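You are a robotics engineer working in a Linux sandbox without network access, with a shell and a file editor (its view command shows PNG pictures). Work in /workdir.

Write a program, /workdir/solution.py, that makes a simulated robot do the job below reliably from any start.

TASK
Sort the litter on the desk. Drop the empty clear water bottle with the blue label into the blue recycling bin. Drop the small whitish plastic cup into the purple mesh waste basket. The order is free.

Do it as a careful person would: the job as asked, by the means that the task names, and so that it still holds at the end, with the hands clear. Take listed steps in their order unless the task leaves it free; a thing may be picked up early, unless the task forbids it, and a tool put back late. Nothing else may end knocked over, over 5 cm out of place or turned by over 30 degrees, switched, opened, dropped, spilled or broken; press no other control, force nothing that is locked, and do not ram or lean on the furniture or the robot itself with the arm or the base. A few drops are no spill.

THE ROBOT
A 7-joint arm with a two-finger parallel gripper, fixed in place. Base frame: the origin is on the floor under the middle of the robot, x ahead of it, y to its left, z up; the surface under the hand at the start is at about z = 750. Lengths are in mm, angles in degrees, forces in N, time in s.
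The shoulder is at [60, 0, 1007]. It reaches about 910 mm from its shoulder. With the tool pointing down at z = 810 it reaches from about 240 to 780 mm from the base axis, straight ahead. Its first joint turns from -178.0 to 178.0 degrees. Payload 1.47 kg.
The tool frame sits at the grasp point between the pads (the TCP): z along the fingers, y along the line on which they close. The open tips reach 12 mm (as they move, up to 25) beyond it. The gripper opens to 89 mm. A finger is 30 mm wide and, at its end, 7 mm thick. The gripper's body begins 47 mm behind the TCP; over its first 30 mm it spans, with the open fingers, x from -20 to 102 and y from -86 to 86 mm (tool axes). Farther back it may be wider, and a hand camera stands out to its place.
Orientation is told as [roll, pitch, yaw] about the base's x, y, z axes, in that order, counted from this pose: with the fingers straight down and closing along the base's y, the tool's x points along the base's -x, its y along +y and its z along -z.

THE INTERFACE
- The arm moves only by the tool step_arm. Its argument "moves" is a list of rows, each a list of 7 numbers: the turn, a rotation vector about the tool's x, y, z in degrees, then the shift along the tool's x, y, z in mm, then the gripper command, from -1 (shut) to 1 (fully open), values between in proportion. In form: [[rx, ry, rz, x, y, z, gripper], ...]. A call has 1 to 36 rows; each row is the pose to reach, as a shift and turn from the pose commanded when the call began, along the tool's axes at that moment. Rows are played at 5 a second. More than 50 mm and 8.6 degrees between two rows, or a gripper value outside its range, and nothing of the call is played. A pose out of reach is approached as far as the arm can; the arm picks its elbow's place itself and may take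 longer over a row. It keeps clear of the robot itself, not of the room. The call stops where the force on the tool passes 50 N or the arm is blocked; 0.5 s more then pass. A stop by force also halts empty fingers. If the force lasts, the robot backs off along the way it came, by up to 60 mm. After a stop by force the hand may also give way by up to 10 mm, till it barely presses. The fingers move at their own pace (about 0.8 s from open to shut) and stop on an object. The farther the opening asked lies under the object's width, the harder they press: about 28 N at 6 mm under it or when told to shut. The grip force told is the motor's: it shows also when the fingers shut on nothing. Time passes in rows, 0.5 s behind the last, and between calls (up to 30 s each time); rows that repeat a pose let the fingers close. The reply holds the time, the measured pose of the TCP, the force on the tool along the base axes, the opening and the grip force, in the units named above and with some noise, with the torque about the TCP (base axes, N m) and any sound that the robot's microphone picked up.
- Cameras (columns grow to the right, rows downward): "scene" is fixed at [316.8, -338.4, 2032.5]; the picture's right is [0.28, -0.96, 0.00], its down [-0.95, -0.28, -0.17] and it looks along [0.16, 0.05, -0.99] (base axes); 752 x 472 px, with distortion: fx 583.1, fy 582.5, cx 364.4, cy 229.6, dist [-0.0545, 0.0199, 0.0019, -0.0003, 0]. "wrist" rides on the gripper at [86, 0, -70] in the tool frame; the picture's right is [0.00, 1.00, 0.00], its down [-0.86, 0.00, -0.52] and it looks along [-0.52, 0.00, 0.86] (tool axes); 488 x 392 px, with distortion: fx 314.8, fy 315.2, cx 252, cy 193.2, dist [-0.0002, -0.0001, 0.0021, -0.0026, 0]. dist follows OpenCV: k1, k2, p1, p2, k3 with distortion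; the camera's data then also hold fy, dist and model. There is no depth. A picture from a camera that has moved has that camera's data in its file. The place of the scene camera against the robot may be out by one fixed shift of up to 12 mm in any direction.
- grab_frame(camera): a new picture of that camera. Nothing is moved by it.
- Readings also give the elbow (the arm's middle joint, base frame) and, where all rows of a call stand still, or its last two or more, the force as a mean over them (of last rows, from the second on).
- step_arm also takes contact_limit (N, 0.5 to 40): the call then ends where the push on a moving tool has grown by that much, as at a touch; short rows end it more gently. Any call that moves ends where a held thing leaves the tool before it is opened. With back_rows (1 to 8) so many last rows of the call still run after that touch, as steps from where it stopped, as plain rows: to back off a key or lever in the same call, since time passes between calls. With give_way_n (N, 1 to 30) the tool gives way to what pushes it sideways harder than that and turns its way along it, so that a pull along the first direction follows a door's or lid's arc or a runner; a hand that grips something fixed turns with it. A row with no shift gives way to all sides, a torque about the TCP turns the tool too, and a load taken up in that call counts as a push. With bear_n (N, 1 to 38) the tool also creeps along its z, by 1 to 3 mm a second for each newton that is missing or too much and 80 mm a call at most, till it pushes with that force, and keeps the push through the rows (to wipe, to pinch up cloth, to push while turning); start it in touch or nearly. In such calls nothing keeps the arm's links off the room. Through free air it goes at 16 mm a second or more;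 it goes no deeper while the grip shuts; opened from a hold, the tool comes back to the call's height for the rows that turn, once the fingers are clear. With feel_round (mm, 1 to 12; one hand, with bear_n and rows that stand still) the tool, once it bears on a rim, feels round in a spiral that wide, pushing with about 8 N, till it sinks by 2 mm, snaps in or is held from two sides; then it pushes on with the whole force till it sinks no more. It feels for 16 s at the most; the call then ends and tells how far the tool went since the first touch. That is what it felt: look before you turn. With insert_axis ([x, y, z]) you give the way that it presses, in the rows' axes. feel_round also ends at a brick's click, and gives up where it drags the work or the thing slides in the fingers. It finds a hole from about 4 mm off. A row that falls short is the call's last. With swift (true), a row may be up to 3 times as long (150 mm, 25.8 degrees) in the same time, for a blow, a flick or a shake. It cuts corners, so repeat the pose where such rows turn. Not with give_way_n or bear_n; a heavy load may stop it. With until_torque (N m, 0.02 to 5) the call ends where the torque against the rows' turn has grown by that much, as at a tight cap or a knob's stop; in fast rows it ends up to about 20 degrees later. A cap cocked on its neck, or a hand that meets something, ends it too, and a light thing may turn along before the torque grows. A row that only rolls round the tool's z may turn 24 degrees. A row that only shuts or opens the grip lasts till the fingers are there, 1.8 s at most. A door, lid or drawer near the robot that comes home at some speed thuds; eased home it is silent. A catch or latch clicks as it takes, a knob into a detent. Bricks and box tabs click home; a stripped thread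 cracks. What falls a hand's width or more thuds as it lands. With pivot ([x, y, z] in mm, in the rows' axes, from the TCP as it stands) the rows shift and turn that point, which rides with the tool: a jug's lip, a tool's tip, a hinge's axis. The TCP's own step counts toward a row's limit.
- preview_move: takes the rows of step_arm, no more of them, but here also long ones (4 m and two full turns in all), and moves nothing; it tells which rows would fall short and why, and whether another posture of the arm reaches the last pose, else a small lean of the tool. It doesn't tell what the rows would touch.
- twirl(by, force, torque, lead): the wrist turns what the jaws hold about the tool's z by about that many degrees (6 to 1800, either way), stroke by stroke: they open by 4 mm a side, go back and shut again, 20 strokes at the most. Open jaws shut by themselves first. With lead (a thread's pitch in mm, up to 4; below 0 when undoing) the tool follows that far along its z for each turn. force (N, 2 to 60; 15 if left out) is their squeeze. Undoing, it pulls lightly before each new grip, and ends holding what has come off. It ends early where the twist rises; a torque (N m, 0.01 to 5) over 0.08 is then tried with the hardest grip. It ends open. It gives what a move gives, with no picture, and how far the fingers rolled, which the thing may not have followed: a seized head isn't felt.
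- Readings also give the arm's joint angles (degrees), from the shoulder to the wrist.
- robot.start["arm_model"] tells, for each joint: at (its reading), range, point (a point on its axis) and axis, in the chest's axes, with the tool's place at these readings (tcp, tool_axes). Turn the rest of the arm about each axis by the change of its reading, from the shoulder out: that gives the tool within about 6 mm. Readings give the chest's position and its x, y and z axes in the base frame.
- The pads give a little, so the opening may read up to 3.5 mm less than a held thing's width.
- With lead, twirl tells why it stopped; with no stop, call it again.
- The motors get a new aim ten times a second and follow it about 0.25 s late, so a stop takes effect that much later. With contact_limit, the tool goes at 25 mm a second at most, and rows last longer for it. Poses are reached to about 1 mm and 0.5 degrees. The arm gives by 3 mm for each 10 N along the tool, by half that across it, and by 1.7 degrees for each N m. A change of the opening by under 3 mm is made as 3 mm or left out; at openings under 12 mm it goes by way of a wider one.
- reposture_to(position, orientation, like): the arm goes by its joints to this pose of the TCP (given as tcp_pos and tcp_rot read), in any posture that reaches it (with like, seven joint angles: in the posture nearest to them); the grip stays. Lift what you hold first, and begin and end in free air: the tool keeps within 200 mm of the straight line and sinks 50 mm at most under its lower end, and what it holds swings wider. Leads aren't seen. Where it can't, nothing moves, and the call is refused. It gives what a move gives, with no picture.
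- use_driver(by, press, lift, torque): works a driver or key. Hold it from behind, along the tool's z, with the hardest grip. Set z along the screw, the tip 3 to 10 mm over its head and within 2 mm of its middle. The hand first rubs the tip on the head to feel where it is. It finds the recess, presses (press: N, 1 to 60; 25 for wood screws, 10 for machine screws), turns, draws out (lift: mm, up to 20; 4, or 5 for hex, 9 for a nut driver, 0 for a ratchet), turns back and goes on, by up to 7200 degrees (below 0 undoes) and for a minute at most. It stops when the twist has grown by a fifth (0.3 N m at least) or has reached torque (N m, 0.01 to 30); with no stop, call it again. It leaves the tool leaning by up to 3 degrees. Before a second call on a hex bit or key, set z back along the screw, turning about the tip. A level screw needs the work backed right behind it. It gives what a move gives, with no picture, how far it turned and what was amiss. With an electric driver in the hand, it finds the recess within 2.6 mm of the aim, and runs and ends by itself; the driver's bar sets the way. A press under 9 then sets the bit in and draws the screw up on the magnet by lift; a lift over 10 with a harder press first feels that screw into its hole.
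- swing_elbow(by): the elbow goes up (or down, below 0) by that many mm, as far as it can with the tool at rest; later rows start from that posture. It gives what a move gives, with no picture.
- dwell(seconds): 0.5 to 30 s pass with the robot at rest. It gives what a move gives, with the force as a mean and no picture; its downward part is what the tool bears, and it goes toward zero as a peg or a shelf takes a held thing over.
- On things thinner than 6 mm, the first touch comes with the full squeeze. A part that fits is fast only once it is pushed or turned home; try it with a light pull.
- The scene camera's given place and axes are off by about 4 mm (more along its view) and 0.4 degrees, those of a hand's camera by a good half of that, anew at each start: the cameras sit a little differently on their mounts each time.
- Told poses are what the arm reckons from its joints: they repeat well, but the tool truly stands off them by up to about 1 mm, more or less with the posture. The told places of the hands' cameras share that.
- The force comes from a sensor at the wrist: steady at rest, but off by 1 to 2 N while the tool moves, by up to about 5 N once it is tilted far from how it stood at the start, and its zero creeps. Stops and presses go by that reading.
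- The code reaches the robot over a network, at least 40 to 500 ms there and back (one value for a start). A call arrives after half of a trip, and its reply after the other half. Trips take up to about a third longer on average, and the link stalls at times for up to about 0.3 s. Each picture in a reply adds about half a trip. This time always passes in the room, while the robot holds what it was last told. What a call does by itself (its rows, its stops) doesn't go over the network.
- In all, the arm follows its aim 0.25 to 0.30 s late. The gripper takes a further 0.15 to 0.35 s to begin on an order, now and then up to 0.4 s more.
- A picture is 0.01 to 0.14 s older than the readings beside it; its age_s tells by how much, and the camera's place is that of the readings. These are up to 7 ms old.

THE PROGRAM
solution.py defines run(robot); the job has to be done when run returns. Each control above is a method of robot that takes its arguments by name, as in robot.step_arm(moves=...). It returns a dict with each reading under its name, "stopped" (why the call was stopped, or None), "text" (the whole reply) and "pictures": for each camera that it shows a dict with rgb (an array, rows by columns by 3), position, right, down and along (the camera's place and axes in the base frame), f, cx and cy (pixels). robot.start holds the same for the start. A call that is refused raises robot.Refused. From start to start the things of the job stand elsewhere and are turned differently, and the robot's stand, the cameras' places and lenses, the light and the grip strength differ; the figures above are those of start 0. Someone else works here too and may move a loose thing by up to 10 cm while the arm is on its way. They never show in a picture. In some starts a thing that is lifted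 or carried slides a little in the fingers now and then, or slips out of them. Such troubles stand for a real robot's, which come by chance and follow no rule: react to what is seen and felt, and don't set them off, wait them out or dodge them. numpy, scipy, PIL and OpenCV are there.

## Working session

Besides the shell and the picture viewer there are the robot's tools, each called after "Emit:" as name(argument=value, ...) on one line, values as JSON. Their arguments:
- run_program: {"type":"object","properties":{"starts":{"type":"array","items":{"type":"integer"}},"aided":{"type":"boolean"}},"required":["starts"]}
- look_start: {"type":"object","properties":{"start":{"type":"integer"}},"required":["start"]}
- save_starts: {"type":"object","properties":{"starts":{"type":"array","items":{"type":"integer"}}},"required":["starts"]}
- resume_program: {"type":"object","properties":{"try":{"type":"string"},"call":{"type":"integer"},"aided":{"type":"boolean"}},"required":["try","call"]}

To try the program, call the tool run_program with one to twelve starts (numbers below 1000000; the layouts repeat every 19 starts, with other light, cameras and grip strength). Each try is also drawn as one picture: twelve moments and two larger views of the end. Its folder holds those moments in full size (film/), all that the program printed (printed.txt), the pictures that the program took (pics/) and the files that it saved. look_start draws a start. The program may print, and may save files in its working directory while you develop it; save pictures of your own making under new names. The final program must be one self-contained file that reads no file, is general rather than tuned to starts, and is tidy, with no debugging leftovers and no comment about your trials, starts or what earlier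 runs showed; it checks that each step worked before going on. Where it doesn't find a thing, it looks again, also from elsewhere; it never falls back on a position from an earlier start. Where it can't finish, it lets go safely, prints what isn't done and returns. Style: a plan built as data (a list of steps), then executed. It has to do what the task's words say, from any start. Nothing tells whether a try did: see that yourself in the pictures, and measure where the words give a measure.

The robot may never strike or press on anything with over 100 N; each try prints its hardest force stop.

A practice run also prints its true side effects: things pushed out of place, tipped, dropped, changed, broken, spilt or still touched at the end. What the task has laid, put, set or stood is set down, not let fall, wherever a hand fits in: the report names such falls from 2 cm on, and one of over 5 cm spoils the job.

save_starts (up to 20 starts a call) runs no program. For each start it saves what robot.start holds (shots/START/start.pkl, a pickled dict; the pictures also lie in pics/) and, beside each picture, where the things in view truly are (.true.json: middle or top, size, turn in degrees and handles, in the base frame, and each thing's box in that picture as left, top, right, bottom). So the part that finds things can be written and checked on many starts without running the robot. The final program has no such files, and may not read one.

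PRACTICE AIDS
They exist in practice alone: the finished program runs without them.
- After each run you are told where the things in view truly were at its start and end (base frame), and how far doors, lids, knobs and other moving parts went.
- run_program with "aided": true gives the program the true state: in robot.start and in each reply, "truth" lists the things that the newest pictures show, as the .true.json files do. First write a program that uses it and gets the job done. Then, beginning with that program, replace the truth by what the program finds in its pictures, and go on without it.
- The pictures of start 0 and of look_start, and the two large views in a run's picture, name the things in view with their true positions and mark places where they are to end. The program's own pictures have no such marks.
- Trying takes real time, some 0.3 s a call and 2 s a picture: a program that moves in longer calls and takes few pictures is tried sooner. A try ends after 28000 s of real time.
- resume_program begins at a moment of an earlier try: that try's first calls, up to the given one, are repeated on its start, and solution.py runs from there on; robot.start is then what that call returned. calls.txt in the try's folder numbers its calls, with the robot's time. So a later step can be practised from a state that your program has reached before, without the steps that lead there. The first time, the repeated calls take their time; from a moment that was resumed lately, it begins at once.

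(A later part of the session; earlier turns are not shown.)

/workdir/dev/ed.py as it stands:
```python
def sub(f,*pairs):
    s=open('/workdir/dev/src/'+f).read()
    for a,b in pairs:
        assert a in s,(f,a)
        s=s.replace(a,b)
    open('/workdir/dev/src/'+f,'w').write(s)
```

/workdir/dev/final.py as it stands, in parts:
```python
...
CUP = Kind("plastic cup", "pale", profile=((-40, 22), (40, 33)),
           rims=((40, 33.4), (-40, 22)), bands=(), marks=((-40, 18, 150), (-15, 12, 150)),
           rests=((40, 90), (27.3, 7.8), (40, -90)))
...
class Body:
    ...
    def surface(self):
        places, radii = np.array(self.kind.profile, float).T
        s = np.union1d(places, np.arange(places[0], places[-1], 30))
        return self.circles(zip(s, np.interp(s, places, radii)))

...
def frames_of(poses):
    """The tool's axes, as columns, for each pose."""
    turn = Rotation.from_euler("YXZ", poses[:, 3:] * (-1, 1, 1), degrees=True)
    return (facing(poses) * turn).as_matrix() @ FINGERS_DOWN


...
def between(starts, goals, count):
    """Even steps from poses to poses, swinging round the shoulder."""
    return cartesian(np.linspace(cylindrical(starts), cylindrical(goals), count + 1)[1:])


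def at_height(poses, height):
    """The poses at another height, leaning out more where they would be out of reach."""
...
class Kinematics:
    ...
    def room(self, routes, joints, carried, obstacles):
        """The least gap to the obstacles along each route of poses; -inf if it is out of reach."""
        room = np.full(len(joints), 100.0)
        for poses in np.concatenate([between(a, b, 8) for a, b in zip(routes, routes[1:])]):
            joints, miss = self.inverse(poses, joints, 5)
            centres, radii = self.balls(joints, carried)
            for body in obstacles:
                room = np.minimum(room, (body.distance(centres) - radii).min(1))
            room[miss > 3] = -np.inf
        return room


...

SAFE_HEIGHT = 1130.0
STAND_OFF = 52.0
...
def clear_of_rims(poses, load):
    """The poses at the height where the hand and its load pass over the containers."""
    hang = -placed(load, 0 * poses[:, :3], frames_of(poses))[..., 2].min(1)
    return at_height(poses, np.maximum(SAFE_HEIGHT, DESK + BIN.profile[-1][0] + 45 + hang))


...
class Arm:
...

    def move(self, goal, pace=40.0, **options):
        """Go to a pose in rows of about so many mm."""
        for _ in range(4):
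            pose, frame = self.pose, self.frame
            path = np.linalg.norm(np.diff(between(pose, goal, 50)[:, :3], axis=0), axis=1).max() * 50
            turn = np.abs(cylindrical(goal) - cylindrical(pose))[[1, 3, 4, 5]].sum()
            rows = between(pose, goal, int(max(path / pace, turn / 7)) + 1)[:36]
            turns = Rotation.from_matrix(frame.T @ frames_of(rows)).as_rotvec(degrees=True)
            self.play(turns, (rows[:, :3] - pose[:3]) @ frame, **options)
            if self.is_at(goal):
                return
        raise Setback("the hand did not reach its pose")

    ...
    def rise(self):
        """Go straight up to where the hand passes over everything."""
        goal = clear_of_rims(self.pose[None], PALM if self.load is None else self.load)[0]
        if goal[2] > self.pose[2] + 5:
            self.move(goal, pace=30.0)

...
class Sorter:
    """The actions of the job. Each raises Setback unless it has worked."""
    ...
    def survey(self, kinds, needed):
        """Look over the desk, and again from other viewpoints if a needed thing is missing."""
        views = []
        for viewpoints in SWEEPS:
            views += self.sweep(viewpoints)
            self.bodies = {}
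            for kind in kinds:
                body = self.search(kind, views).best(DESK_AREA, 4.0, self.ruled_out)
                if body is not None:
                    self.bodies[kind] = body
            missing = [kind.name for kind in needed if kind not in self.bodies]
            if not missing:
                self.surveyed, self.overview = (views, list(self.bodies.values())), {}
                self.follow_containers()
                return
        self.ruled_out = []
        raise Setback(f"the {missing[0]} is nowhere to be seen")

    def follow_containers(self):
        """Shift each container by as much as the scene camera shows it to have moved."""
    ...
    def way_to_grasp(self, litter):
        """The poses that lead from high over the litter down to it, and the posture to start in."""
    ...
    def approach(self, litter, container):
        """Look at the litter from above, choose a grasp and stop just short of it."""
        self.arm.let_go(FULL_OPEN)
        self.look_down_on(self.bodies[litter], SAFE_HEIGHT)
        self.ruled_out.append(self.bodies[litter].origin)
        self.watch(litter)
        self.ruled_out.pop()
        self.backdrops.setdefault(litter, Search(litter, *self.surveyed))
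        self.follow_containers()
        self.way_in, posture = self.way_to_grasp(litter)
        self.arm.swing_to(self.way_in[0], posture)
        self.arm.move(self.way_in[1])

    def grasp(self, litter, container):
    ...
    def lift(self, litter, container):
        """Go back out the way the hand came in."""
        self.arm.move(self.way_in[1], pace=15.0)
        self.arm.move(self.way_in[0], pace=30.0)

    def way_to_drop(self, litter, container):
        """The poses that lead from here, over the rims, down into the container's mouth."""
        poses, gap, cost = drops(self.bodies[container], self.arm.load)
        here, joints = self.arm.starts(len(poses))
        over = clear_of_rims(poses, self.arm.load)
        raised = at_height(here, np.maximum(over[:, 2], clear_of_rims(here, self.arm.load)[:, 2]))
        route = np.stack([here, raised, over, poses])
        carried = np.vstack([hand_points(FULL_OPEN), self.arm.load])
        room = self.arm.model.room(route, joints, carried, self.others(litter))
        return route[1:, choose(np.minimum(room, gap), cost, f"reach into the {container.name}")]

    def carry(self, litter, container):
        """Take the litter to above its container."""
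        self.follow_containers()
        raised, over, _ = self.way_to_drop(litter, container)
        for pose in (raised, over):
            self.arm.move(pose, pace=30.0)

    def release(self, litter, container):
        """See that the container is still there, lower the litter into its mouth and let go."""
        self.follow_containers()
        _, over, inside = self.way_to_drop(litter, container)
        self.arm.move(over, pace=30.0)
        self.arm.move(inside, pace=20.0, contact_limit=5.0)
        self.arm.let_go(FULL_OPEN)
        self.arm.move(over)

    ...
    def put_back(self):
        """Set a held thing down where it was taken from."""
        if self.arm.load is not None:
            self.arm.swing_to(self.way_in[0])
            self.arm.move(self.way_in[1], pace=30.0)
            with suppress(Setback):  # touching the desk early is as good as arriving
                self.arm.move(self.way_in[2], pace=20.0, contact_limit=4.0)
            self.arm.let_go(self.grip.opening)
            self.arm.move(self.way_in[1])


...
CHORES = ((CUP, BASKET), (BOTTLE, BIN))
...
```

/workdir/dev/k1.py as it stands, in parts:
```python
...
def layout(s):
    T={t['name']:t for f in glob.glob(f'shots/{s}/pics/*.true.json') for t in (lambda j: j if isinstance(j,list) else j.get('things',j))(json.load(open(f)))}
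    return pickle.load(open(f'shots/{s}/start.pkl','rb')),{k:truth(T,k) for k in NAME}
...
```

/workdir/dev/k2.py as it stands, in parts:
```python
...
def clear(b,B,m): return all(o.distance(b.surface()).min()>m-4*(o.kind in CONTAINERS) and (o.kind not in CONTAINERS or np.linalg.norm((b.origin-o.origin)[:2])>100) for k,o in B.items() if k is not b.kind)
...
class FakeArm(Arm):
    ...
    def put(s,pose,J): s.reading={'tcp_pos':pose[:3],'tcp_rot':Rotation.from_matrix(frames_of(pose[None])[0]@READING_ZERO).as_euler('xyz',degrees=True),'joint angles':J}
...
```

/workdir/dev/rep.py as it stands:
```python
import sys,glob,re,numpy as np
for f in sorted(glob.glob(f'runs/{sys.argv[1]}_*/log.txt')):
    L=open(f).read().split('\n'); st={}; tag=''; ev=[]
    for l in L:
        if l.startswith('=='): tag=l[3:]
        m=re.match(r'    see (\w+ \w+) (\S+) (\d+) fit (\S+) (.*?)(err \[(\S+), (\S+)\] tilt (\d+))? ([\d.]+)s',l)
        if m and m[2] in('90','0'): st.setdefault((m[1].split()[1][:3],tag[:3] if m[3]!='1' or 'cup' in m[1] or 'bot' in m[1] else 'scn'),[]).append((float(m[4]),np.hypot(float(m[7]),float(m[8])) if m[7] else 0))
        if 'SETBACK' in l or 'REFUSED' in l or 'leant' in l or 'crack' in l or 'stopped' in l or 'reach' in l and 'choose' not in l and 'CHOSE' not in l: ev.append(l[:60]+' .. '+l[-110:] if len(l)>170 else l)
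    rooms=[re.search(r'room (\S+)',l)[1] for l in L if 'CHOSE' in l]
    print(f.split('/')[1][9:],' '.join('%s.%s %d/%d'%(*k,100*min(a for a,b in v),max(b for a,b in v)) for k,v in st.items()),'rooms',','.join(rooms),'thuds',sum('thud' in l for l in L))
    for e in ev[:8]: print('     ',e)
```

```bash
cd /workdir; for f in runs/*/log.txt; do n=$(grep -c "^== lift" $f); echo -n "$(echo $f | cut -d/ -f2):$n "; done; echo; grep -H "left the tool" runs/*/log.txt | cut -c1-175 | head -40; grep -H "SETBACK.*slipped" runs/*/log.txt | cut -c1-140
```

```text
005_start0:0 005_start10:0 005_start15:0 005_start2:0 005_start8:0 005_start9:0 006_start1:0 006_start11:0 006_start12:0 006_start13:0 006_start14:0 006_start16:0 006_start2:0 006_start3:0 006_start4:0 006_start5:0 006_start6:0 006_start7:0 007_start1:0 007_start18:0 007_start20:0 007_start22:0 007_start3:0 007_start37:0 007_start39:0 007_start41:0 008_start22:0 008_start25:0 008_start3:0 008_start41:0 008_start6:0 008_start60:0 009_start1:0 009_start6:0 010_start1:0 010_start18:0 010_start4:0 010_start7:0 011_start16:2 011_start2:2 011_start8:2 011_start9:2 012_start11:2 012_start12:2 012_start14:2 012_start15:2 012_start2:2 012_start5:2 013_start1:8 013_start17:8 013_start18:6 013_start4:7 014_start0:2 014_start10:4 014_start3:4 014_start7:6 015_start13:1 015_start6:1 016_start13:1 016_start6:1 016_start8:1 017_start0:3 017_start16:4 017_start3:5 017_start7:5 017_start9:4 
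runs/005_start2/log.txt:37 raise 56.5 [388.6, 144.6, 1085.9] J [8, -24, 13, 120, 5, 83, -95] F [0.1, 0.3, 0.4] w 63.7 f 1.7 ['stopped in row 8: the held thing left the tool; t
runs/006_start14/log.txt:31 lift 53.7 [517.4, 268.5, 827.6] J [5, 24, 27, 113, -15, 47, 11] F [0.1, 0.0, 0.1] w 62.4 f 0.1 ['heard: crack', 'stopped in row 1: the held thing l
runs/007_start1/log.txt:22 grip 62.0 37.4 [455.0, 160.2, 818.8] J [64, 8, -42, 137, 9, 37, 7] F [-0.2, 0.0, 0.2] w 61.9 f 0.1 ['heard: crack', 'stopped in row 1: the held thin
runs/007_start18/log.txt:16 updown 25.3 [388.5, 159.0, 822.0] J [61, -6, -36, 150, -6, 35, 11] F [-0.3, -0.2, -0.5] w 65.3 f 0.2 ['stopped in row 1: the held thing left the to
runs/007_start18/log.txt:30 move 44.7 [390.1, 157.2, 819.4] J [60, -5, -35, 149, -5, 35, 3] F [0.3, 0.3, 1.4] w 62.4 f 1.3 ['stopped in row 1: the held thing left the tool; th
runs/007_start18/log.txt:35 updown 51.0 [392.8, 156.5, 830.1] J [60, -7, -35, 149, -7, 37, -15] F [-0.1, 0.0, 0.1] w 61.9 f 0.0 ['stopped in row 1: the held thing left the too
runs/007_start20/log.txt:40 grip 62.0 57.8 [432.1, 245.4, 818.9] J [70, 11, -37, 133, 11, 39, 9] F [0.8, -0.2, 1.1] w 63.3 f 2.5 ['stopped in row 1: the held thing left the to
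runs/007_start20/log.txt:54 updown 75.6 [430.1, 243.0, 823.2] J [65, 10, -32, 133, 8, 39, -14] F [0.7, -0.4, 0.1] w 63.9 f 2.2 ['stopped in row 1: the held thing left the tool
runs/007_start20/log.txt:90 grip 62.0 122.8 [425.2, 239.8, 818.5] J [65, 9, -31, 135, 8, 38, -4] F [0.3, -0.3, -0.2] w 62.1 f 0.1 ['heard: crack', 'stopped in row 1: the held 
runs/007_start3/log.txt:53 updown 82.6 [391.6, 254.4, 816.3] J [73, 6, -35, 139, 6, 36, -17] F [0.3, 0.3, -0.2] w 64.4 f 0.0 ['stopped in row 1: the held thing left the tool; 
runs/007_start3/log.txt:90 updown 136.6 [389.6, 263.4, 826.8] J [74, 5, -35, 138, 5, 38, -17] F [-0.1, -0.1, -0.4] w 63.6 f 0.1 ['stopped in row 2: the held thing left the too
runs/007_start3/log.txt:165 updown 247.1 [380.9, 268.2, 823.1] J [74, 5, -34, 139, 4, 37, 3] F [0.0, 0.0, 0.0] w 62.4 f 0.1 ['stopped in row 1: the held thing left the tool; t
runs/007_start39/log.txt:41 move 61.2 [427.9, 247.5, 818.8] J [70, 11, -36, 133, 10, 38, -1] F [0.1, 0.1, 0.3] w 64.3 f 1.7 ['stopped in row 1: the held thing left the tool; t
runs/007_start39/log.txt:101 updown 143.8 [429.3, 238.0, 822.6] J [70, 10, -37, 134, 9, 39, 3] F [0.2, 0.4, -0.2] w 71.5 f 0.1 ['heard: crack', 'stopped in row 2: the held thi
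runs/007_start41/log.txt:329 move 451.9 [407.0, 241.4, 820.1] J [91, 10, -56, 138, 14, 38, -5] F [0.0, 0.0, 2.2] w 62.8 f 1.7 ['stopped in row 1: the held thing left the tool;
runs/007_start41/log.txt:371 grip 63.5 512.8 [407.9, 244.4, 819.5] J [92, 10, -56, 137, 14, 38, -21] F [0.4, 0.1, 1.1] w 64.0 f 15.7 ['stopped in row 1: the held thing left th
runs/008_start25/log.txt:41 up 62.6 [382.5, 277.0, 834.8] J [3, 4, 38, 137, -4, 39, 22] F [0.1, -0.1, 0.1] w 64.8 f 0.0 ['stopped in row 1: the held thing left the tool; the c
runs/008_start25/log.txt:46 close 71.5 [383.8, 278.7, 820.9] J [3, 0, 38, 156, 1, 3, -1] F [0.0, 0.2, 0.5] w 61.6 f 2.2 ['stopped in row 6: the held thing left the tool; the c
runs/008_start25/log.txt:52 close 79.5 [381.9, 273.8, 823.6] J [3, 6, 37, 138, -6, 38, 1] F [-0.2, 0.0, 0.1] w 65.5 f 1.2 ['stopped in row 6: the held thing left the tool; the
runs/008_start25/log.txt:76 close 113.5 [382.9, 268.9, 819.9] J [1, 6, 39, 138, -6, 37, 16] F [-0.2, -0.2, 0.3] w 57.2 f 0.4 ['stopped in row 6: the held thing left the tool; 
runs/008_start25/log.txt:82 close 121.1 [383.6, 266.5, 820.3] J [0, 6, 39, 139, -6, 37, 4] F [0.1, 0.0, 0.2] w 57.6 f 0.0 ['stopped in row 6: the held thing left the tool; the
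runs/008_start3/log.txt:256 close 422.6 [399.5, 253.6, 819.5] J [1, -1, 36, 156, 2, 2, -2] F [0.4, 0.2, 0.1] w 62.0 f 1.1 ['stopped in row 6: the held thing left the tool; the
runs/008_start3/log.txt:263 up 434.0 [397.0, 251.2, 828.6] J [1, 4, 36, 138, -4, 38, -16] F [0.0, 0.1, -0.1] w 60.8 f 1.2 ['stopped in row 1: the held thing left the tool; the
runs/008_start6/log.txt:28 close 44.2 [382.1, 273.7, 831.1] J [-2, 5, 42, 138, -5, 39, -23] F [0.3, 0.0, 0.1] w 71.1 f 0.0 ['stopped in row 6: the held thing left the tool; th
runs/008_start6/log.txt:34 close 52.6 [381.3, 272.7, 820.5] J [-1, 7, 41, 138, -7, 37, -12] F [0.2, 0.1, 0.6] w 61.2 f 1.4 ['heard: crack', 'stopped in row 6: the held thing l
runs/008_start6/log.txt:46 close 67.5 [384.7, 274.7, 831.2] J [1, 5, 39, 137, -5, 39, 4] F [0.2, 0.0, 0.1] w 64.5 f 2.2 ['stopped in row 6: the held thing left the tool; the c
runs/008_start6/log.txt:113 up 160.9 [383.9, 274.3, 836.7] J [2, 4, 38, 137, -4, 40, -24] F [0.0, 0.1, 0.4] w 60.9 f 1.5 ['stopped in row 1: the held thing left the tool; the 
runs/008_start6/log.txt:202 close 284.7 [383.6, 274.4, 833.7] J [3, 4, 37, 137, -5, 39, -10] F [0.2, 0.2, 0.2] w 57.9 f 4.6 ['stopped in row 6: the held thing left the tool; t
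runs/008_start6/log.txt:214 close 302.6 [384.0, 277.6, 820.5] J [6, 0, 35, 156, 0, 3, 0] F [0.1, 0.2, 0.3] w 65.7 f 0.1 ['stopped in row 6: the held thing left the tool; the c
runs/012_start15/log.txt:47 step 86.5 [315, -248, 1130] J [-42, -22, -5, 112, 5, 90, -2] F [0.1, 0.6, -0.2] w 9.9 f 0.0 heard: thud stopped in row 8: the held thing left the t
runs/013_start17/log.txt:64 step 108.2 [472, 100, 804] J [14, 8, 0, 138, 0, 34, -87] F [-0.3, 0.2, -0.1] w 57.6 f 1.7 stopped in row 3: the held thing left the tool; the comma
runs/017_start3/log.txt:33 step 56.2 [584, -42, 1151] J [10, 0, -16, 90, 5, 76, -17] F [0.1, -0.1, -0.1] w 4.1 f 0.1 heard: thud stopped in row 14: the held thing left the too
runs/012_start15/log.txt:SETBACK lift it slipped out of the fingers
runs/013_start17/log.txt:SETBACK lift it slipped out of the fingers ([470.0, 111.0, 778.0], 1.0, 83)
runs/013_start4/log.txt:SETBACK lift it slipped out of the fingers ([458.0, -2.0, 798.0], 179.0, 113)
runs/017_start3/log.txt:SETBACK carry it slipped out of the fingers ([767.0, -291.0, 779.0], -57.0, 83)
```

```bash
cd /workdir; ls dev/*.py | tr '\n' ' '; echo; grep -h -B1 "== lift" runs/01[1247]_*/log.txt | grep -o "w [0-9.]* f [0-9.]*" | awk '$2<20{printf "%s/%s ",$2,$4}'; echo; grep -h -B1 "== lift" runs/01[1247]_*/log.txt | grep -o "w [0-9.]* f [0-9.]*" | awk '$2>20{printf "%s/%s ",$2,$4}'; echo; head -24 runs/009_start1/log.txt | cut -c1-150; sed -n 40,50p runs/012_start15/log.txt | cut -c1-10 >/dev/null; grep -B6 -A2 "left the tool" runs/012_start15/log.txt | cut -c1-170
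```

```text
dev/a1.py dev/b1.py dev/b2.py dev/b3.py dev/b4.py dev/b5.py dev/b6.py dev/b7.py dev/base.py dev/ds.py dev/ds2.py dev/ed.py dev/end.py dev/exp2.py dev/final.py dev/geo.py dev/head.py dev/k1.py dev/k2.py dev/k3.py dev/mont.py dev/p1.py dev/p2.py dev/p3.py dev/rep.py dev/show.py dev/t.py dev/x.py 
8.0/10.4 7.3/19.9 7.5/6.8 7.6/22.8 9.0/13.8 7.2/7.3 7.3/23.3 7.1/23.2 12.7/16.4 8.4/20.9 7.2/22.4 7.8/10.3 7.1/21.2 7.1/18.5 7.2/23.2 7.1/8.8 7.1/21.4 8.1/17.2 7.1/4.5 
58.5/6.8 59.1/12.8 58.8/6.7 58.8/7.2 58.9/9.0 58.9/6.8 58.5/8.6 58.4/8.9 59.1/11.4 58.9/6.5 58.5/8.7 58.1/9.1 58.8/8.7 58.5/8.7 58.4/7.3 59.2/9.5 58.8/6.9 59.1/6.5 60.7/9.9 60.7/9.7 59.6/7.6 58.9/5.6 58.5/9.4 59.5/12.1 58.5/7.5 59.7/10.0 59.7/10.3 58.4/6.5 58.8/6.4 58.8/6.5 59.6/9.0 59.6/6.7 58.9/5.8 58.9/5.1 58.9/5.7 58.8/6.5 58.8/6.1 58.8/6.2 
1 home 4.0 [357.5, -297.1, 1299.5] J [-45, -28, 0, 102, 0, 71, 0] F [0.4, 0.0, 0.3] w 88.9 f 0.1 []
2 move 7.2 [416.8, 96.1, 1150.7] J [-5, -41, 13, 129, 13, 66, -11] F [0.2, 0.1, -0.2] w 88.9 f 0.0 []
3   look x ([430.0, 249.0, 790.0], -149.0, 0) ([660.0, 219.0, 781.0], 89.0, 90)
4 move 10.7 [430.3, 249.2, 880.3] J [2, 2, 32, 130, -2, 48, 1] F [0.4, 0.2, 0.3] w 88.9 f 0.0 []
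5 d 14.5 [430.4, 248.9, 880.5] J [2, 2, 32, 130, -2, 48, 1] F [0.0, -0.1, 0.2] w 88.9 f 0.1 []
6   look x ([477.0, 314.0, 790.0], -150.0, 0) ([660.0, 219.0, 781.0], 89.0, 90)
7 move 16.9 [495.9, 290.6, 879.4] J [6, 18, 30, 112, -11, 54, 8] F [0.7, 0.1, 0.0] w 29.6 f 0.1 []
8 move 18.3 [494.1, 290.5, 827.6] J [5, 23, 31, 115, -16, 46, 11] F [0.2, -0.1, 0.1] w 29.6 f 0.1 []
9   look at ([477.0, 314.0, 790.0], -150.0, 0) ([660.0, 219.0, 781.0], 89.0, 90)
10 grip 14.0 20.2 [494.1, 290.4, 828.0] J [5, 23, 31, 115, -16, 46, 11] F [0.2, -0.1, 0.2] w 13.5 f 0.1 []
11 grip 6.0 21.7 [495.9, 290.5, 831.7] J [5, 23, 31, 115, -16, 46, 11] F [0.9, -1.3, 5.1] w 7.5 f 6.8 []
12   look held ([482.0, 311.0, 792.0], -151.0, 6) ([660.0, 219.0, 781.0], 89.0, 90)
13 move 23.7 [492.9, 290.4, 876.1] J [4, 18, 33, 112, -12, 53, 8] F [0.4, 0.2, 0.0] w 7.5 f 5.7 []
14   look held ([478.0, 311.0, 836.0], -151.0, 7) ([660.0, 219.0, 781.0], 89.0, 90)
(array([478., 311., 836.]), {'name': 'plastic cup', 'centre': [478.0, 311.0, 836.0], 'size': [68.0, 66.0, 80.0], 'yaw': -151.0, 'tilt': 7, 'foot_top_z
15 move 25.6 [495.9, 290.7, 831.1] J [5, 23, 30, 114, -16, 46, 11] F [0.5, -1.8, 3.8] w 7.5 f 6.1 []
16 grip 30.0 27.7 [495.9, 290.8, 831.1] J [5, 23, 30, 114, -16, 47, 11] F [0.1, -0.2, -0.1] w 29.9 f 0.1 []
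17 move 29.0 [493.8, 289.9, 877.9] J [4, 18, 32, 112, -12, 53, 9] F [0.3, -0.1, 0.0] w 29.9 f 0.0 []
18   look x ([484.0, 307.0, 790.0], -150.0, 0) ([660.0, 219.0, 781.0], 89.0, 90)
(array([484., 307., 790.]), {'name': 'plastic cup', 'centre': [484.0, 307.0, 790.0], 'size': [68.0, 66.0, 80.0], 'yaw': -150.0, 'tilt': 0, 'foot_top_z
19 move 30.5 [501.3, 283.6, 880.3] J [4, 18, 32, 112, -12, 53, 8] F [0.2, 0.1, 0.0] w 29.9 f 0.1 []
20 move 32.0 [501.6, 283.4, 827.6] J [5, 23, 29, 114, -16, 46, 11] F [0.3, 0.0, 0.5] w 29.9 f 0.1 []
21   look at ([484.0, 307.0, 790.0], -150.0, 0) ([660.0, 219.0, 781.0], 89.0, 90)
22 grip 14.0 34.2 [501.6, 283.2, 827.8] J [5, 23, 29, 114, -16, 46, 11] F [0.3, 0.0, 0.4] w 14.0 f 0.1 []
42 step 75.5 [316, -249, 900] J [-41, -16, -6, 145, 7, 52, -7] F [0.1, 0.7, -0.5] w 33.6 f 0.0
43 step 79.2 [322, -242, 825] J [-39, -7, -6, 151, 10, 36, -9] F [0.2, 0.5, -0.2] w 33.6 f 0.1
44 step 80.7 [322, -242, 826] J [-39, -7, -6, 151, 10, 36, -8] F [0.0, 0.5, -0.3] w 13.6 f 0.0
45 step 81.9 [322, -242, 826] J [-39, -7, -6, 151, 10, 36, -9] F [0.2, 0.5, 0.2] w 7.1 f 23.2
== lift
46 step 83.8 [317, -249, 901] J [-41, -16, -7, 146, 6, 51, -6] F [0.2, 0.4, -0.2] w 7.1 f 22.9
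47 step 86.5 [315, -248, 1130] J [-42, -22, -5, 112, 5, 90, -2] F [0.1, 0.6, -0.2] w 9.9 f 0.0 heard: thud stopped in row 8: the held thing left the tool; the commanded p
48 dwel 88.1 [315, -248, 1130] J [-42, -22, -5, 112, 5, 90, -2] F [0.1, 0.6, -0.3] w 3.7 f 0.0 heard: thud
SETBACK lift it slipped out of the fingers
```

```bash
cd /workdir; grep -A22 "== lift" runs/017_start7/log.txt | head -24 | cut -c1-150
```

```text
== lift
41 step 50.1 [426, 52, 877] J [9, -10, 2, 144, -9, 48, 17] F [0.1, 0.3, 0.3] w 8.1 f 16.6
42 step 52.5 [423, 69, 1130] J [10, -18, 4, 108, -5, 92, 14] F [0.0, 0.1, -0.1] w 8.1 f 16.8
== carry
    see recycling bin 90 1 fit 0.84 ([620.0, -189.0], 0) err [-6.0, 11.0] tilt 0 0.1s
    see waste basket 90 1 fit 0.87 ([610.0, -592.0], 0) err [-12.0, 3.0] tilt 0 0.0s
    choose reach into the waste basket 180 max room 48
    CHOSE reach into the waste basket room 45 cost 2
44 step 54.3 [424, 69, 1148] J [10, -17, 4, 105, -6, 94, 14] F [0.0, 0.6, 0.1] w 8.1 f 17.0
45 step 61.9 [637, -579, 1146] J [-35, 42, -18, 54, 18, 35, 22] F [-0.2, -0.2, -0.4] w 8.1 f 17.3
== release
    see recycling bin 90 1 fit 0.85 ([620.0, -187.0], 0) err [-6.0, 13.0] tilt 0 0.1s
    see waste basket 90 1 fit 0.83 ([611.0, -595.0], 0) err [-11.0, 0.0] tilt 0 0.0s
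    choose reach into the waste basket 180 max room 61
    CHOSE reach into the waste basket room 45 cost 2
47 step 63.7 [634, -579, 1147] J [-36, 41, -18, 55, 18, 35, 22] F [-0.4, 0.0, 0.0] w 8.1 f 17.1
48 step 68.6 [634, -581, 1041] J [-36, 48, -17, 54, 17, 40, 22] F [-0.5, 0.0, -0.1] w 8.1 f 16.7
49 step 70.4 [634, -581, 1041] J [-36, 48, -17, 54, 17, 40, 22] F [-0.2, -0.1, -0.2] w 88.8 f 0.0 heard: thud
50 step 72.4 [634, -580, 1146] J [-36, 41, -17, 55, 18, 34, 22] F [-0.5, -0.2, -0.1] w 88.8 f 0.0
== confirm
51 step 73.2 [634, -580, 1146] J [-36, 41, -17, 55, 18, 34, 22] F [-0.5, 0.0, -0.2] w 88.8 f 0.1
52 repo 74.4 [599, -571, 1170] J [-46, 36, -1, 54, 1, 45, 0] F [-0.4, -0.2, 0.0] w 88.8 f 0.0
== find
--
```

```bash
cd /workdir; python3 - <<'E'
import sys; sys.path.insert(0,'/workdir/dev')
from ed import sub
sub('4_choice.py',("SAFE_HEIGHT = 1130.0","SAFE_HEIGHT = 1140.0"))
sub('5_robot.py',("def move(self, goal, pace=40.0,","def move(self, goal, pace=45.0,"),("self.move(goal, pace=30.0)","self.move(goal)"))
sub('6_job.py',
("""        self.arm.move(self.way_in[1], pace=15.0)
        self.arm.move(self.way_in[0], pace=30.0)
""","""        self.arm.move(self.way_in[1], pace=30.0)
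        self.arm.move(self.way_in[0])
"""),
("""        over = clear_of_rims(poses, self.arm.load)
        raised = at_height(here, np.maximum(over[:, 2], clear_of_rims(here, self.arm.load)[:, 2]))
        route = np.stack([here, raised, over, poses])
""","""        route = np.stack([here, clear_of_rims(poses, self.arm.load), poses])
"""),
("""        self.follow_containers()
        raised, over, _ = self.way_to_drop(litter, container)
        for pose in (raised, over):
            self.arm.move(pose, pace=30.0)
""","""        over, _ = self.way_to_drop(litter, container)
        self.arm.move(over)
"""),
("""        _, over, inside = self.way_to_drop(litter, container)
        self.arm.move(over, pace=30.0)
""","""        over, inside = self.way_to_drop(litter, container)
        self.arm.move(over)
"""),
("self.arm.move(self.way_in[1], pace=30.0)\n            with","self.arm.move(self.way_in[1])\n            with"))
sub('3_arm.py',("between(a, b, 8)","between(a, b, 10)"))
E
sh dev/build.sh; cat > dev/k4.py <<'E'
from k2 import *
import final
log=[]
_c=final.choose
def ch(room,cost,p): k=_c(room,cost,p); log.append('%.0f'%room[k]); return k
final.choose=ch
for s in range(19):
    st,B=layout(s); out=[]; log.clear()
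    for kind,cont in CHORES:
        S=Sorter.__new__(Sorter); S.arm=FakeArm(st); S.bodies=B; way,J=S.way_to_grasp(kind)
        S.arm.put(way[0],J); S.arm.load=(B[kind].surface()-way[2][:3])@frames_of(way[2][None])[0]
        t0=time.process_time(); o,p=S.way_to_drop(kind,cont); out+=[way[2][3:],p[2:],o[2].round(),'%.1fs'%(time.process_time()-t0)]; B.pop(CUP,0)
    print(s,log,*out)
E
python3 dev/k4.py
```

```text
0 ['94', '42', '100', '42'] [-1. -7. -4.] [1044.   30.    0.  -30.] 1151.0 0.6s [ -0.   0. -18.] [1093.   60.    0.    0.] 1140.0 0.6s
1 ['77', '38', '100', '40'] [ 0.  7. -0.] [1037.   30.    0.    0.] 1144.0 0.6s [ -0.   0. -22.] [1093.   60.    0.    0.] 1140.0 0.6s
2 ['55', '42', '31', '43'] [-1. -7. -5.] [1044.   30.    0.  -30.] 1151.0 0.6s [ -9. -18. -26.] [1095.   60.    0.    0.] 1140.0 0.5s
3 ['70', '38', '100', '42'] [ 0.  7. -2.] [1037.   30.    0.    0.] 1144.0 0.6s [ -0.   0. -29.] [1093.   60.    0.    0.] 1140.0 0.6s
4 ['40', '44', '100', '41'] [  2.   7. -17.] [1044.   30.    0.   30.] 1151.0 0.6s [ -0.   0. -17.] [1093.   60.    0.    0.] 1140.0 0.6s
5 ['33', '38', '100', '42'] [  4.   6. -36.] [1038.   30.    0.    0.] 1145.0 0.6s [ -0.   0. -18.] [1093.   60.    0.    0.] 1140.0 0.7s
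6 ['100', '38', '42', '43'] [ 0. -7.  1.] [1038.   30.    0.    0.] 1145.0 0.6s [ -0.   0. -29.] [1093.   60.    0.    0.] 1140.0 0.6s
7 ['94', '37', '100', '42'] [ 0. -7.  2.] [1038.   30.    0.    0.] 1145.0 0.7s [ -0.   0. -17.] [1093.   60.    0.    0.] 1140.0 0.6s
8 ['52', '42', '100', '42'] [-0. -7. -3.] [1044.   30.    0.  -30.] 1151.0 0.6s [ -0.   0. -18.] [1093.   60.    0.    0.] 1140.0 0.6s
9 ['33', '44', '100', '42'] [  7.   1. -82.] [1040.   40.    0.   30.] 1147.0 0.6s [ -0.   0. -17.] [1093.   60.    0.    0.] 1140.0 0.6s
10 ['54', '38', '100', '41'] [-0. -7. -4.] [1038.   30.    0.    0.] 1145.0 0.6s [ -0.   0. -22.] [1093.   60.    0.    0.] 1140.0 0.6s
11 ['31', '50', '100', '42'] [  6.   3. -65.] [1044.   30.    0.   30.] 1151.0 0.6s [ -0.   0. -22.] [1093.   60.    0.    0.] 1140.0 0.6s
12 ['72', '42', '38', '38'] [-1. -7. -7.] [1044.   30.    0.  -30.] 1151.0 0.6s [ -0.   0. -23.] [1077.   60.    0.    0.] 1157.0 0.6s
13 ['94', '38', '100', '42'] [-0. -7. -2.] [1038.   30.    0.    0.] 1145.0 0.6s [ -0.   0. -22.] [1093.   60.    0.    0.] 1140.0 0.6s
14 ['86', '39', '47', '43'] [-0. -7. -1.] [1038.   30.    0.    0.] 1145.0 0.6s [ -0.   0. -25.] [1093.   60.    0.    0.] 1140.0 0.6s
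15 ['56', '38', '100', '42'] [  1.   7. -11.] [1038.   30.    0.    0.] 1145.0 0.6s [ -0.   0. -24.] [1093.   60.    0.    0.] 1140.0 0.6s
16 ['39', '56', '49', '43'] [  3.   6. -23.] [1044.   30.    0.   30.] 1151.0 0.6s [ -0.   0. -24.] [1093.   60.    0.    0.] 1140.0 0.6s
17 ['100', '37', '100', '41'] [-0. -7. -0.] [1038.   30.    0.    0.] 1145.0 0.6s [ -0.   0. -17.] [1093.   60.    0.    0.] 1140.0 0.6s
18 ['96', '43', '100', '40'] [-0. -7. -1.] [1044.   30.    0.  -30.] 1151.0 0.6s [ -0.   0. -19.] [1093.   60.    0.    0.] 1140.0 0.6s
```

Emit:
run_program(starts=[100,101,102,103,104,105,106,107,108,109], aided=true)

```text
start 100: the program ran to its end; ended at 154 s after 111 calls; force stops 0; side effects: none; picture: runs/018_start100/film.png
truly, at the start (base frame, mm): empty water bottle middle [660.0, 169.0, 781.0], turned 89.0 degrees; recycling bin middle [610.0, -200.0, 885.0], turned -90.0 degrees; plastic cup middle [425.0, -265.0, 790.0], turned 75.0 degrees; waste basket middle [588.0, -604.0, 872.0], turned -171.0 degrees
truly, at the end (base frame, mm): empty water bottle middle [621.0, -206.0, 850.0], turned 1.0 degrees; recycling bin middle [610.0, -200.0, 885.0], turned -90.0 degrees; plastic cup middle [574.0, -648.0, 794.0], turned 111.0 degrees; waste basket middle [588.0, -604.0, 872.0], turned -171.0 degrees
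truly, parts that move: fan rotor turns from 0 (shut) to 360 (open) degrees: -0 at the start, -0 to -0 on the way, -0 at the end; fan head turns from -6 (shut) to 35 (open) degrees: -0.3 at the start, -0.3 to -0.3 on the way, -0.3 at the end; fan speed dial turns from 0 (shut) to 90 (open) degrees: 0 at the start, 0 to 0 on the way, 0 at the end; fan clip lever turns from 0 (shut) to 26 (open) degrees: -0 at the start, -0 to -0 on the way, -0 at the end; small power strip switch turns from -12 (shut) to 12 (open) degrees: 12 at the start, 12 to 12 on the way, 12 at the end
lift (plastic cup): it slipped out of the fingers
Done: dropped the plastic cup into the waste basket.
Done: dropped the water bottle into the recycling bin.

start 101: the program ran to its end; ended at 154 s after 111 calls; force stops 0; side effects: none; picture: runs/018_start101/film.png
truly, at the start (base frame, mm): empty water bottle middle [610.0, 269.0, 781.0], turned 89.0 degrees; recycling bin middle [466.0, -32.0, 885.0], turned -141.0 degrees; plastic cup middle [383.0, 273.0, 790.0], turned 42.0 degrees; waste basket middle [526.0, -423.0, 872.0], turned -62.0 degrees
truly, at the end (base frame, mm): empty water bottle middle [478.0, -34.0, 850.0], turned 23.0 degrees; recycling bin middle [466.0, -32.0, 885.0], turned -141.0 degrees; plastic cup middle [570.0, -421.0, 794.0], turned -73.0 degrees; waste basket middle [526.0, -423.0, 872.0], turned -62.0 degrees
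truly, parts that move: fan rotor turns from 0 (shut) to 360 (open) degrees: -0 at the start, -0 to -0 on the way, -0 at the end; fan head turns from -6 (shut) to 35 (open) degrees: -0.3 at the start, -0.3 to -0.3 on the way, -0.3 at the end; fan speed dial turns from 0 (shut) to 90 (open) degrees: 0 at the start, 0 to 0 on the way, 0 at the end; fan clip lever turns from 0 (shut) to 26 (open) degrees: -0 at the start, -0 to -0 on the way, -0 at the end; small power strip switch turns from -12 (shut) to 12 (open) degrees: 12 at the start, 12 to 12 on the way, 12 at the end
grasp (plastic cup): the plastic cup has moved
grasp (water bottle): lost sight of the water bottle
Done: dropped the plastic cup into the waste basket.
Done: dropped the water bottle into the recycling bin.

start 102: the program ran to its end; ended at 115 s after 79 calls; force stops 0; side effects: none; picture: runs/018_start102/film.png
truly, at the start (base frame, mm): empty water bottle middle [710.0, 169.0, 781.0], turned 89.0 degrees; recycling bin middle [626.0, -200.0, 885.0], turned -91.0 degrees; plastic cup middle [450.0, 58.0, 790.0], turned 159.0 degrees; waste basket middle [622.0, -595.0, 872.0], turned 127.0 degrees
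truly, at the end (base frame, mm): empty water bottle middle [637.0, -210.0, 852.0], turned 8.0 degrees; recycling bin middle [626.0, -200.0, 885.0], turned -91.0 degrees; plastic cup middle [667.0, -609.0, 794.0], turned 76.0 degrees; waste basket middle [622.0, -595.0, 872.0], turned 127.0 degrees
truly, parts that move: fan rotor turns from 0 (shut) to 360 (open) degrees: -0 at the start, -0 to -0 on the way, -0 at the end; fan head turns from -6 (shut) to 35 (open) degrees: -0.3 at the start, -0.3 to -0.3 on the way, -0.3 at the end; fan speed dial turns from 0 (shut) to 90 (open) degrees: 0 at the start, 0 to 0 on the way, 0 at the end; fan clip lever turns from 0 (shut) to 26 (open) degrees: -0 at the start, -0 to -0 on the way, -0 at the end; small power strip switch turns from -12 (shut) to 12 (open) degrees: 12 at the start, 12 to 12 on the way, 12 at the end
Done: dropped the plastic cup into the waste basket.
Done: dropped the water bottle into the recycling bin.

start 103: the program ran to its end; ended at 136 s after 91 calls; force stops 0; side effects: none; picture: runs/018_start103/film.png
truly, at the start (base frame, mm): empty water bottle middle [660.0, 169.0, 781.0], turned 89.0 degrees; recycling bin middle [610.0, -200.0, 885.0], turned -90.0 degrees; plastic cup middle [349.0, -91.0, 790.0], turned -156.0 degrees; waste basket middle [548.0, -574.0, 872.0], turned 1.0 degrees
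truly, at the end (base frame, mm): empty water bottle middle [622.0, -206.0, 851.0], turned 2.0 degrees; recycling bin middle [610.0, -200.0, 885.0], turned -90.0 degrees; plastic cup middle [545.0, -601.0, 794.0], turned -152.0 degrees; waste basket middle [548.0, -574.0, 872.0], turned 1.0 degrees
truly, parts that move: fan rotor turns from 0 (shut) to 360 (open) degrees: -0 at the start, -0 to -0 on the way, -0 at the end; fan head turns from -6 (shut) to 35 (open) degrees: -0.3 at the start, -0.3 to -0.3 on the way, -0.3 at the end; fan speed dial turns from 0 (shut) to 90 (open) degrees: 0 at the start, 0 to 0 on the way, 0 at the end; fan clip lever turns from 0 (shut) to 26 (open) degrees: -0 at the start, -0 to -0 on the way, -0 at the end; small power strip switch turns from -12 (shut) to 12 (open) degrees: 12 at the start, 12 to 12 on the way, 12 at the end
grasp (plastic cup): the plastic cup has moved
Done: dropped the plastic cup into the waste basket.
Done: dropped the water bottle into the recycling bin.

start 104: the program ran to its end; ended at 126 s after 79 calls; force stops 0; side effects: none; picture: runs/018_start104/film.png
truly, at the start (base frame, mm): empty water bottle middle [710.0, 169.0, 781.0], turned 89.0 degrees; recycling bin middle [660.0, -200.0, 885.0], turned -90.0 degrees; plastic cup middle [466.0, -168.0, 790.0], turned -160.0 degrees; waste basket middle [620.0, -627.0, 872.0], turned 143.0 degrees
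truly, at the end (base frame, mm): empty water bottle middle [673.0, -207.0, 852.0], turned 7.0 degrees; recycling bin middle [660.0, -200.0, 885.0], turned -90.0 degrees; plastic cup middle [613.0, -671.0, 794.0], turned -44.0 degrees; waste basket middle [620.0, -627.0, 872.0], turned 143.0 degrees
truly, parts that move: fan rotor turns from 0 (shut) to 360 (open) degrees: -0 at the start, -0 to -0 on the way, -0 at the end; fan head turns from -6 (shut) to 35 (open) degrees: -0.3 at the start, -0.3 to -0.3 on the way, -0.3 at the end; fan speed dial turns from 0 (shut) to 90 (open) degrees: 0 at the start, 0 to 0 on the way, 0 at the end; fan clip lever turns from 0 (shut) to 26 (open) degrees: -0 at the start, -0 to -0 on the way, -0 at the end; small power strip switch turns from -12 (shut) to 12 (open) degrees: 12 at the start, 12 to 12 on the way, 12 at the end
Done: dropped the plastic cup into the waste basket.
Done: dropped the water bottle into the recycling bin.

start 105: the program ran to its end; ended at 110 s after 79 calls; force stops 0; side effects: none; picture: runs/018_start105/film.png
truly, at the start (base frame, mm): empty water bottle middle [660.0, 219.0, 781.0], turned 89.0 degrees; recycling bin middle [483.0, -222.0, 885.0], turned -76.0 degrees; plastic cup middle [490.0, -1.0, 790.0], turned 91.0 degrees; waste basket middle [603.0, -522.0, 872.0], turned 81.0 degrees
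truly, at the end (base frame, mm): empty water bottle middle [491.0, -235.0, 852.0], turned 0.0 degrees; recycling bin middle [483.0, -222.0, 885.0], turned -76.0 degrees; plastic cup middle [642.0, -457.0, 794.0], turned 36.0 degrees; waste basket middle [598.0, -473.0, 872.0], turned 80.0 degrees
truly, parts that move: small power strip switch turns from -12 (shut) to 12 (open) degrees: 12 at the start, 12 to 12 on the way, 12 at the end; fan rotor turns from 0 (shut) to 360 (open) degrees: -0 at the start, -0 to -0 on the way, -0 at the end; fan head turns from -6 (shut) to 35 (open) degrees: -0.3 at the start, -0.3 to -0.3 on the way, -0.3 at the end; fan speed dial turns from 0 (shut) to 90 (open) degrees: 0 at the start, 0 to 0 on the way, 0 at the end; fan clip lever turns from 0 (shut) to 26 (open) degrees: -0 at the start, -0 to -0 on the way, -0 at the end
Done: dropped the plastic cup into the waste basket.
Done: dropped the water bottle into the recycling bin.

start 106: the program ran to its end; ended at 116 s after 79 calls; force stops 0; side effects: none; picture: runs/018_start106/film.png
truly, at the start (base frame, mm): empty water bottle middle [660.0, 219.0, 781.0], turned 89.0 degrees; recycling bin middle [610.0, -150.0, 885.0], turned -90.0 degrees; plastic cup middle [416.0, -152.0, 790.0], turned 114.0 degrees; waste basket middle [584.0, -444.0, 872.0], turned -105.0 degrees
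truly, at the end (base frame, mm): empty water bottle middle [621.0, -156.0, 850.0], turned 8.0 degrees; recycling bin middle [610.0, -150.0, 885.0], turned -90.0 degrees; plastic cup middle [588.0, -486.0, 794.0], turned -115.0 degrees; waste basket middle [584.0, -444.0, 872.0], turned -105.0 degrees
truly, parts that move: fan rotor turns from 0 (shut) to 360 (open) degrees: -0 at the start, -0 to -0 on the way, -0 at the end; fan head turns from -6 (shut) to 35 (open) degrees: -0.3 at the start, -0.3 to -0.3 on the way, -0.3 at the end; fan speed dial turns from 0 (shut) to 90 (open) degrees: 0 at the start, 0 to 0 on the way, 0 at the end; fan clip lever turns from 0 (shut) to 26 (open) degrees: -0 at the start, -0 to -0 on the way, -0 at the end; small power strip switch turns from -12 (shut) to 12 (open) degrees: 12 at the start, 12 to 12 on the way, 12 at the end
Done: dropped the plastic cup into the waste basket.
Done: dropped the water bottle into the recycling bin.

start 107: the program ran to its end; ended at 325 s after 181 calls; force stops 0; side effects: none; picture: runs/018_start107/film.png
truly, at the start (base frame, mm): empty water bottle middle [610.0, 219.0, 781.0], turned 89.0 degrees; recycling bin middle [488.0, -76.0, 885.0], turned -115.0 degrees; plastic cup middle [414.0, 228.0, 790.0], turned 89.0 degrees; waste basket middle [525.0, -495.0, 872.0], turned 0.0 degrees
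truly, at the end (base frame, mm): empty water bottle middle [503.0, -77.0, 853.0], turned 3.0 degrees; recycling bin middle [488.0, -76.0, 885.0], turned -115.0 degrees; plastic cup middle [548.0, -499.0, 783.0], turned -135.0 degrees; waste basket middle [525.0, -495.0, 872.0], turned 0.0 degrees
truly, parts that move: small power strip switch turns from -12 (shut) to 12 (open) degrees: 12 at the start, 12 to 12 on the way, 12 at the end; fan rotor turns from 0 (shut) to 360 (open) degrees: -0 at the start, -0 to -0 on the way, -0 at the end; fan head turns from -6 (shut) to 35 (open) degrees: -0.3 at the start, -0.3 to -0.3 on the way, -0.3 at the end; fan speed dial turns from 0 (shut) to 90 (open) degrees: 0 at the start, 0 to 0 on the way, 0 at the end; fan clip lever turns from 0 (shut) to 26 (open) degrees: -0 at the start, -0 to -0 on the way, -0 at the end
lift (plastic cup): it slipped out of the fingers
lift (plastic cup): it slipped out of the fingers
lift (plastic cup): it slipped out of the fingers
Done: dropped the plastic cup into the waste basket.
Done: dropped the water bottle into the recycling bin.

start 108: the program ran to its end; ended at 106 s after 79 calls; force stops 0; side effects: none; picture: runs/018_start108/film.png
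truly, at the start (base frame, mm): empty water bottle middle [660.0, 219.0, 781.0], turned 89.0 degrees; recycling bin middle [610.0, -150.0, 885.0], turned -90.0 degrees; plastic cup middle [421.0, 80.0, 790.0], turned 172.0 degrees; waste basket middle [571.0, -510.0, 872.0], turned -103.0 degrees
truly, at the end (base frame, mm): empty water bottle middle [619.0, -157.0, 849.0], turned 16.0 degrees; recycling bin middle [610.0, -150.0, 885.0], turned -90.0 degrees; plastic cup middle [617.0, -502.0, 794.0], turned 101.0 degrees; waste basket middle [571.0, -510.0, 872.0], turned -103.0 degrees
truly, parts that move: fan rotor turns from 0 (shut) to 360 (open) degrees: -0 at the start, -0 to -0 on the way, -0 at the end; fan head turns from -6 (shut) to 35 (open) degrees: -0.3 at the start, -0.3 to -0.3 on the way, -0.3 at the end; fan speed dial turns from 0 (shut) to 90 (open) degrees: 0 at the start, 0 to 0 on the way, 0 at the end; fan clip lever turns from 0 (shut) to 26 (open) degrees: -0 at the start, -0 to -0 on the way, -0 at the end; small power strip switch turns from -12 (shut) to 12 (open) degrees: 12 at the start, 12 to 12 on the way, 12 at the end
Done: dropped the plastic cup into the waste basket.
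Done: dropped the water bottle into the recycling bin.

start 109: the program ran to its end; ended at 120 s after 79 calls; force stops 0; side effects: none; picture: runs/018_start109/film.png
truly, at the start (base frame, mm): empty water bottle middle [710.0, 269.0, 781.0], turned 89.0 degrees; recycling bin middle [620.0, -26.0, 885.0], turned 77.0 degrees; plastic cup middle [479.0, 215.0, 790.0], turned -90.0 degrees; waste basket middle [583.0, -374.0, 872.0], turned 76.0 degrees
truly, at the end (base frame, mm): empty water bottle middle [629.0, -27.0, 848.0], turned 13.0 degrees; recycling bin middle [620.0, -26.0, 885.0], turned 77.0 degrees; plastic cup middle [627.0, -362.0, 794.0], turned -169.0 degrees; waste basket middle [583.0, -374.0, 872.0], turned 76.0 degrees
truly, parts that move: fan rotor turns from 0 (shut) to 360 (open) degrees: -0 at the start, -0 to -0 on the way, -0 at the end; fan head turns from -6 (shut) to 35 (open) degrees: -0.3 at the start, -0.3 to -0.3 on the way, -0.3 at the end; fan speed dial turns from 0 (shut) to 90 (open) degrees: 0 at the start, 0 to 0 on the way, 0 at the end; fan clip lever turns from 0 (shut) to 26 (open) degrees: -0 at the start, -0 to -0 on the way, -0 at the end; small power strip switch turns from -12 (shut) to 12 (open) degrees: 12 at the start, 12 to 12 on the way, 12 at the end
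Done: dropped the plastic cup into the waste basket.
Done: dropped the water bottle into the recycling bin.
```

```bash
cd /workdir; python3 dev/rep.py 018 | cut -c1-330
```

```text
100 bin.fin 71/3 bas.fin 51/5 bot.fin 49/2 cup.fin 69/2 bin.scn 54/15 bas.scn 57/9 cup.app 81/4 cup.gra 75/1 bot.app 56/1 bot.gra 59/2 rooms 30,31,32,32,39,39,100,100,42,42 thuds 2
      29 step 37.7 [390, -274, 878] J [-39, -3, -3, 137, 8, 42, 27 .. , -0.1] w 3.6 f 0.0 stopped in row 2: the held thing left the tool; the commanded pose is now the measured one
      SETBACK lift it slipped out of the fingers ([424.0, -268.0, 790.0], 79.0, 0)
101 bin.fin 71/2 bas.fin 60/2 bot.fin 41/4 cup.fin 64/1 bin.scn 76/12 bas.scn 74/15 cup.app 79/2 cup.gra 62/4 bot.app 50/3 bot.gra 47/10 rooms 100,83,85,43,56,42,42,40,43,43 thuds 2
      SETBACK grasp the plastic cup has moved ([335.0, 196.0, 790.0], 43.0, 0)
      SETBACK grasp lost sight of the water bottle ([610.0, 269.0, 781.0], 89.0, 90)
102 bin.fin 70/4 bas.fin 55/10 bot.fin 49/6 cup.fin 67/3 bin.scn 81/8 bas.scn 63/20 cup.app 76/2 cup.gra 70/3 bot.app 62/4 bot.gra 62/4 rooms 95,95,42,44,100,100,41,41 thuds 2
103 bin.fin 70/2 bas.fin 56/2 bot.fin 53/5 cup.fin 53/1 bin.scn 86/7 bas.scn 72/18 cup.app 65/4 cup.gra 63/2 bot.app 61/2 bot.gra 60/2 rooms 53,60,62,39,39,100,100,42,42 thuds 2
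      SETBACK grasp the plastic cup has moved ([363.0, -148.0, 790.0], -155.0, 0)
104 bin.fin 67/5 bas.fin 47/12 bot.fin 48/9 cup.fin 67/5 bin.scn 86/5 bas.scn 73/6 cup.app 79/4 cup.gra 67/4 bot.app 59/5 bot.gra 59/4 rooms 35,35,44,44,100,100,41,41 thuds 2
105 bin.fin 73/1 bas.fin 57/3 bot.fin 39/0 cup.fin 68/1 bin.scn 82/11 bas.scn 36/11 cup.app 80/0 cup.gra 67/2 bot.app 46/3 bot.gra 50/3 rooms 55,56,38,38,100,100,41,41 thuds 2
106 bin.fin 70/2 bas.fin 66/5 bot.fin 48/5 cup.fin 67/1 bin.scn 56/18 bas.scn 25/19 cup.app 78/3 cup.gra 73/3 bot.app 54/3 bot.gra 57/4 rooms 30,31,50,55,100,100,42,42 thuds 2
107 bin.fin 76/1 bas.fin 64/8 bot.fin 46/2 cup.fin 31/11 bin.scn 86/10 bas.scn 78/9 cup.app 34/9 cup.gra 66/3 bot.app 52/3 bot.gra 65/2 rooms 73,71,100,99,100,100,100,100,53,53,39,38,38,38 thuds 2
      SETBACK lift it slipped out of the fingers ([412.0, 237.0, 840.0], 96.0, 2)
      62 step 106.0 [363, 292, 830] J [42, 4, 2, 138, 0, 38, -85]  ..  -0.2] w 54.7 f 0.1 stopped in row 2: the held thing left the tool; the commanded pose is now the measured one
      SETBACK lift it slipped out of the fingers ([343.0, 315.0, 779.0], 45.0, 83)
      SETBACK lift it slipped out of the fingers ([323.0, 351.0, 787.0], 71.0, 68)
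      131 step 254.2 [601, 86, 1139] J [24, 4, -16, 88, 1, 75, -34 ..  0.2] w 55.4 f 1.1 stopped in row 13: the held thing left the tool; the commanded pose is now the measured one
108 bin.fin 70/2 bas.fin 53/2 bot.fin 51/4 cup.fin 63/2 bin.scn 87/9 bas.scn 73/14 cup.app 73/2 cup.gra 60/3 bot.app 60/4 bot.gra 56/3 rooms 93,93,38,38,100,100,42,42 thuds 2
109 bin.fin 66/1 bas.fin 66/4 bot.fin 40/2 cup.fin 67/1 bin.scn 76/14 bas.scn 78/17 cup.app 78/1 cup.gra 53/3 bot.app 46/2 bot.gra 50/4 rooms 85,85,39,39,46,45,42,42 thuds 2
```

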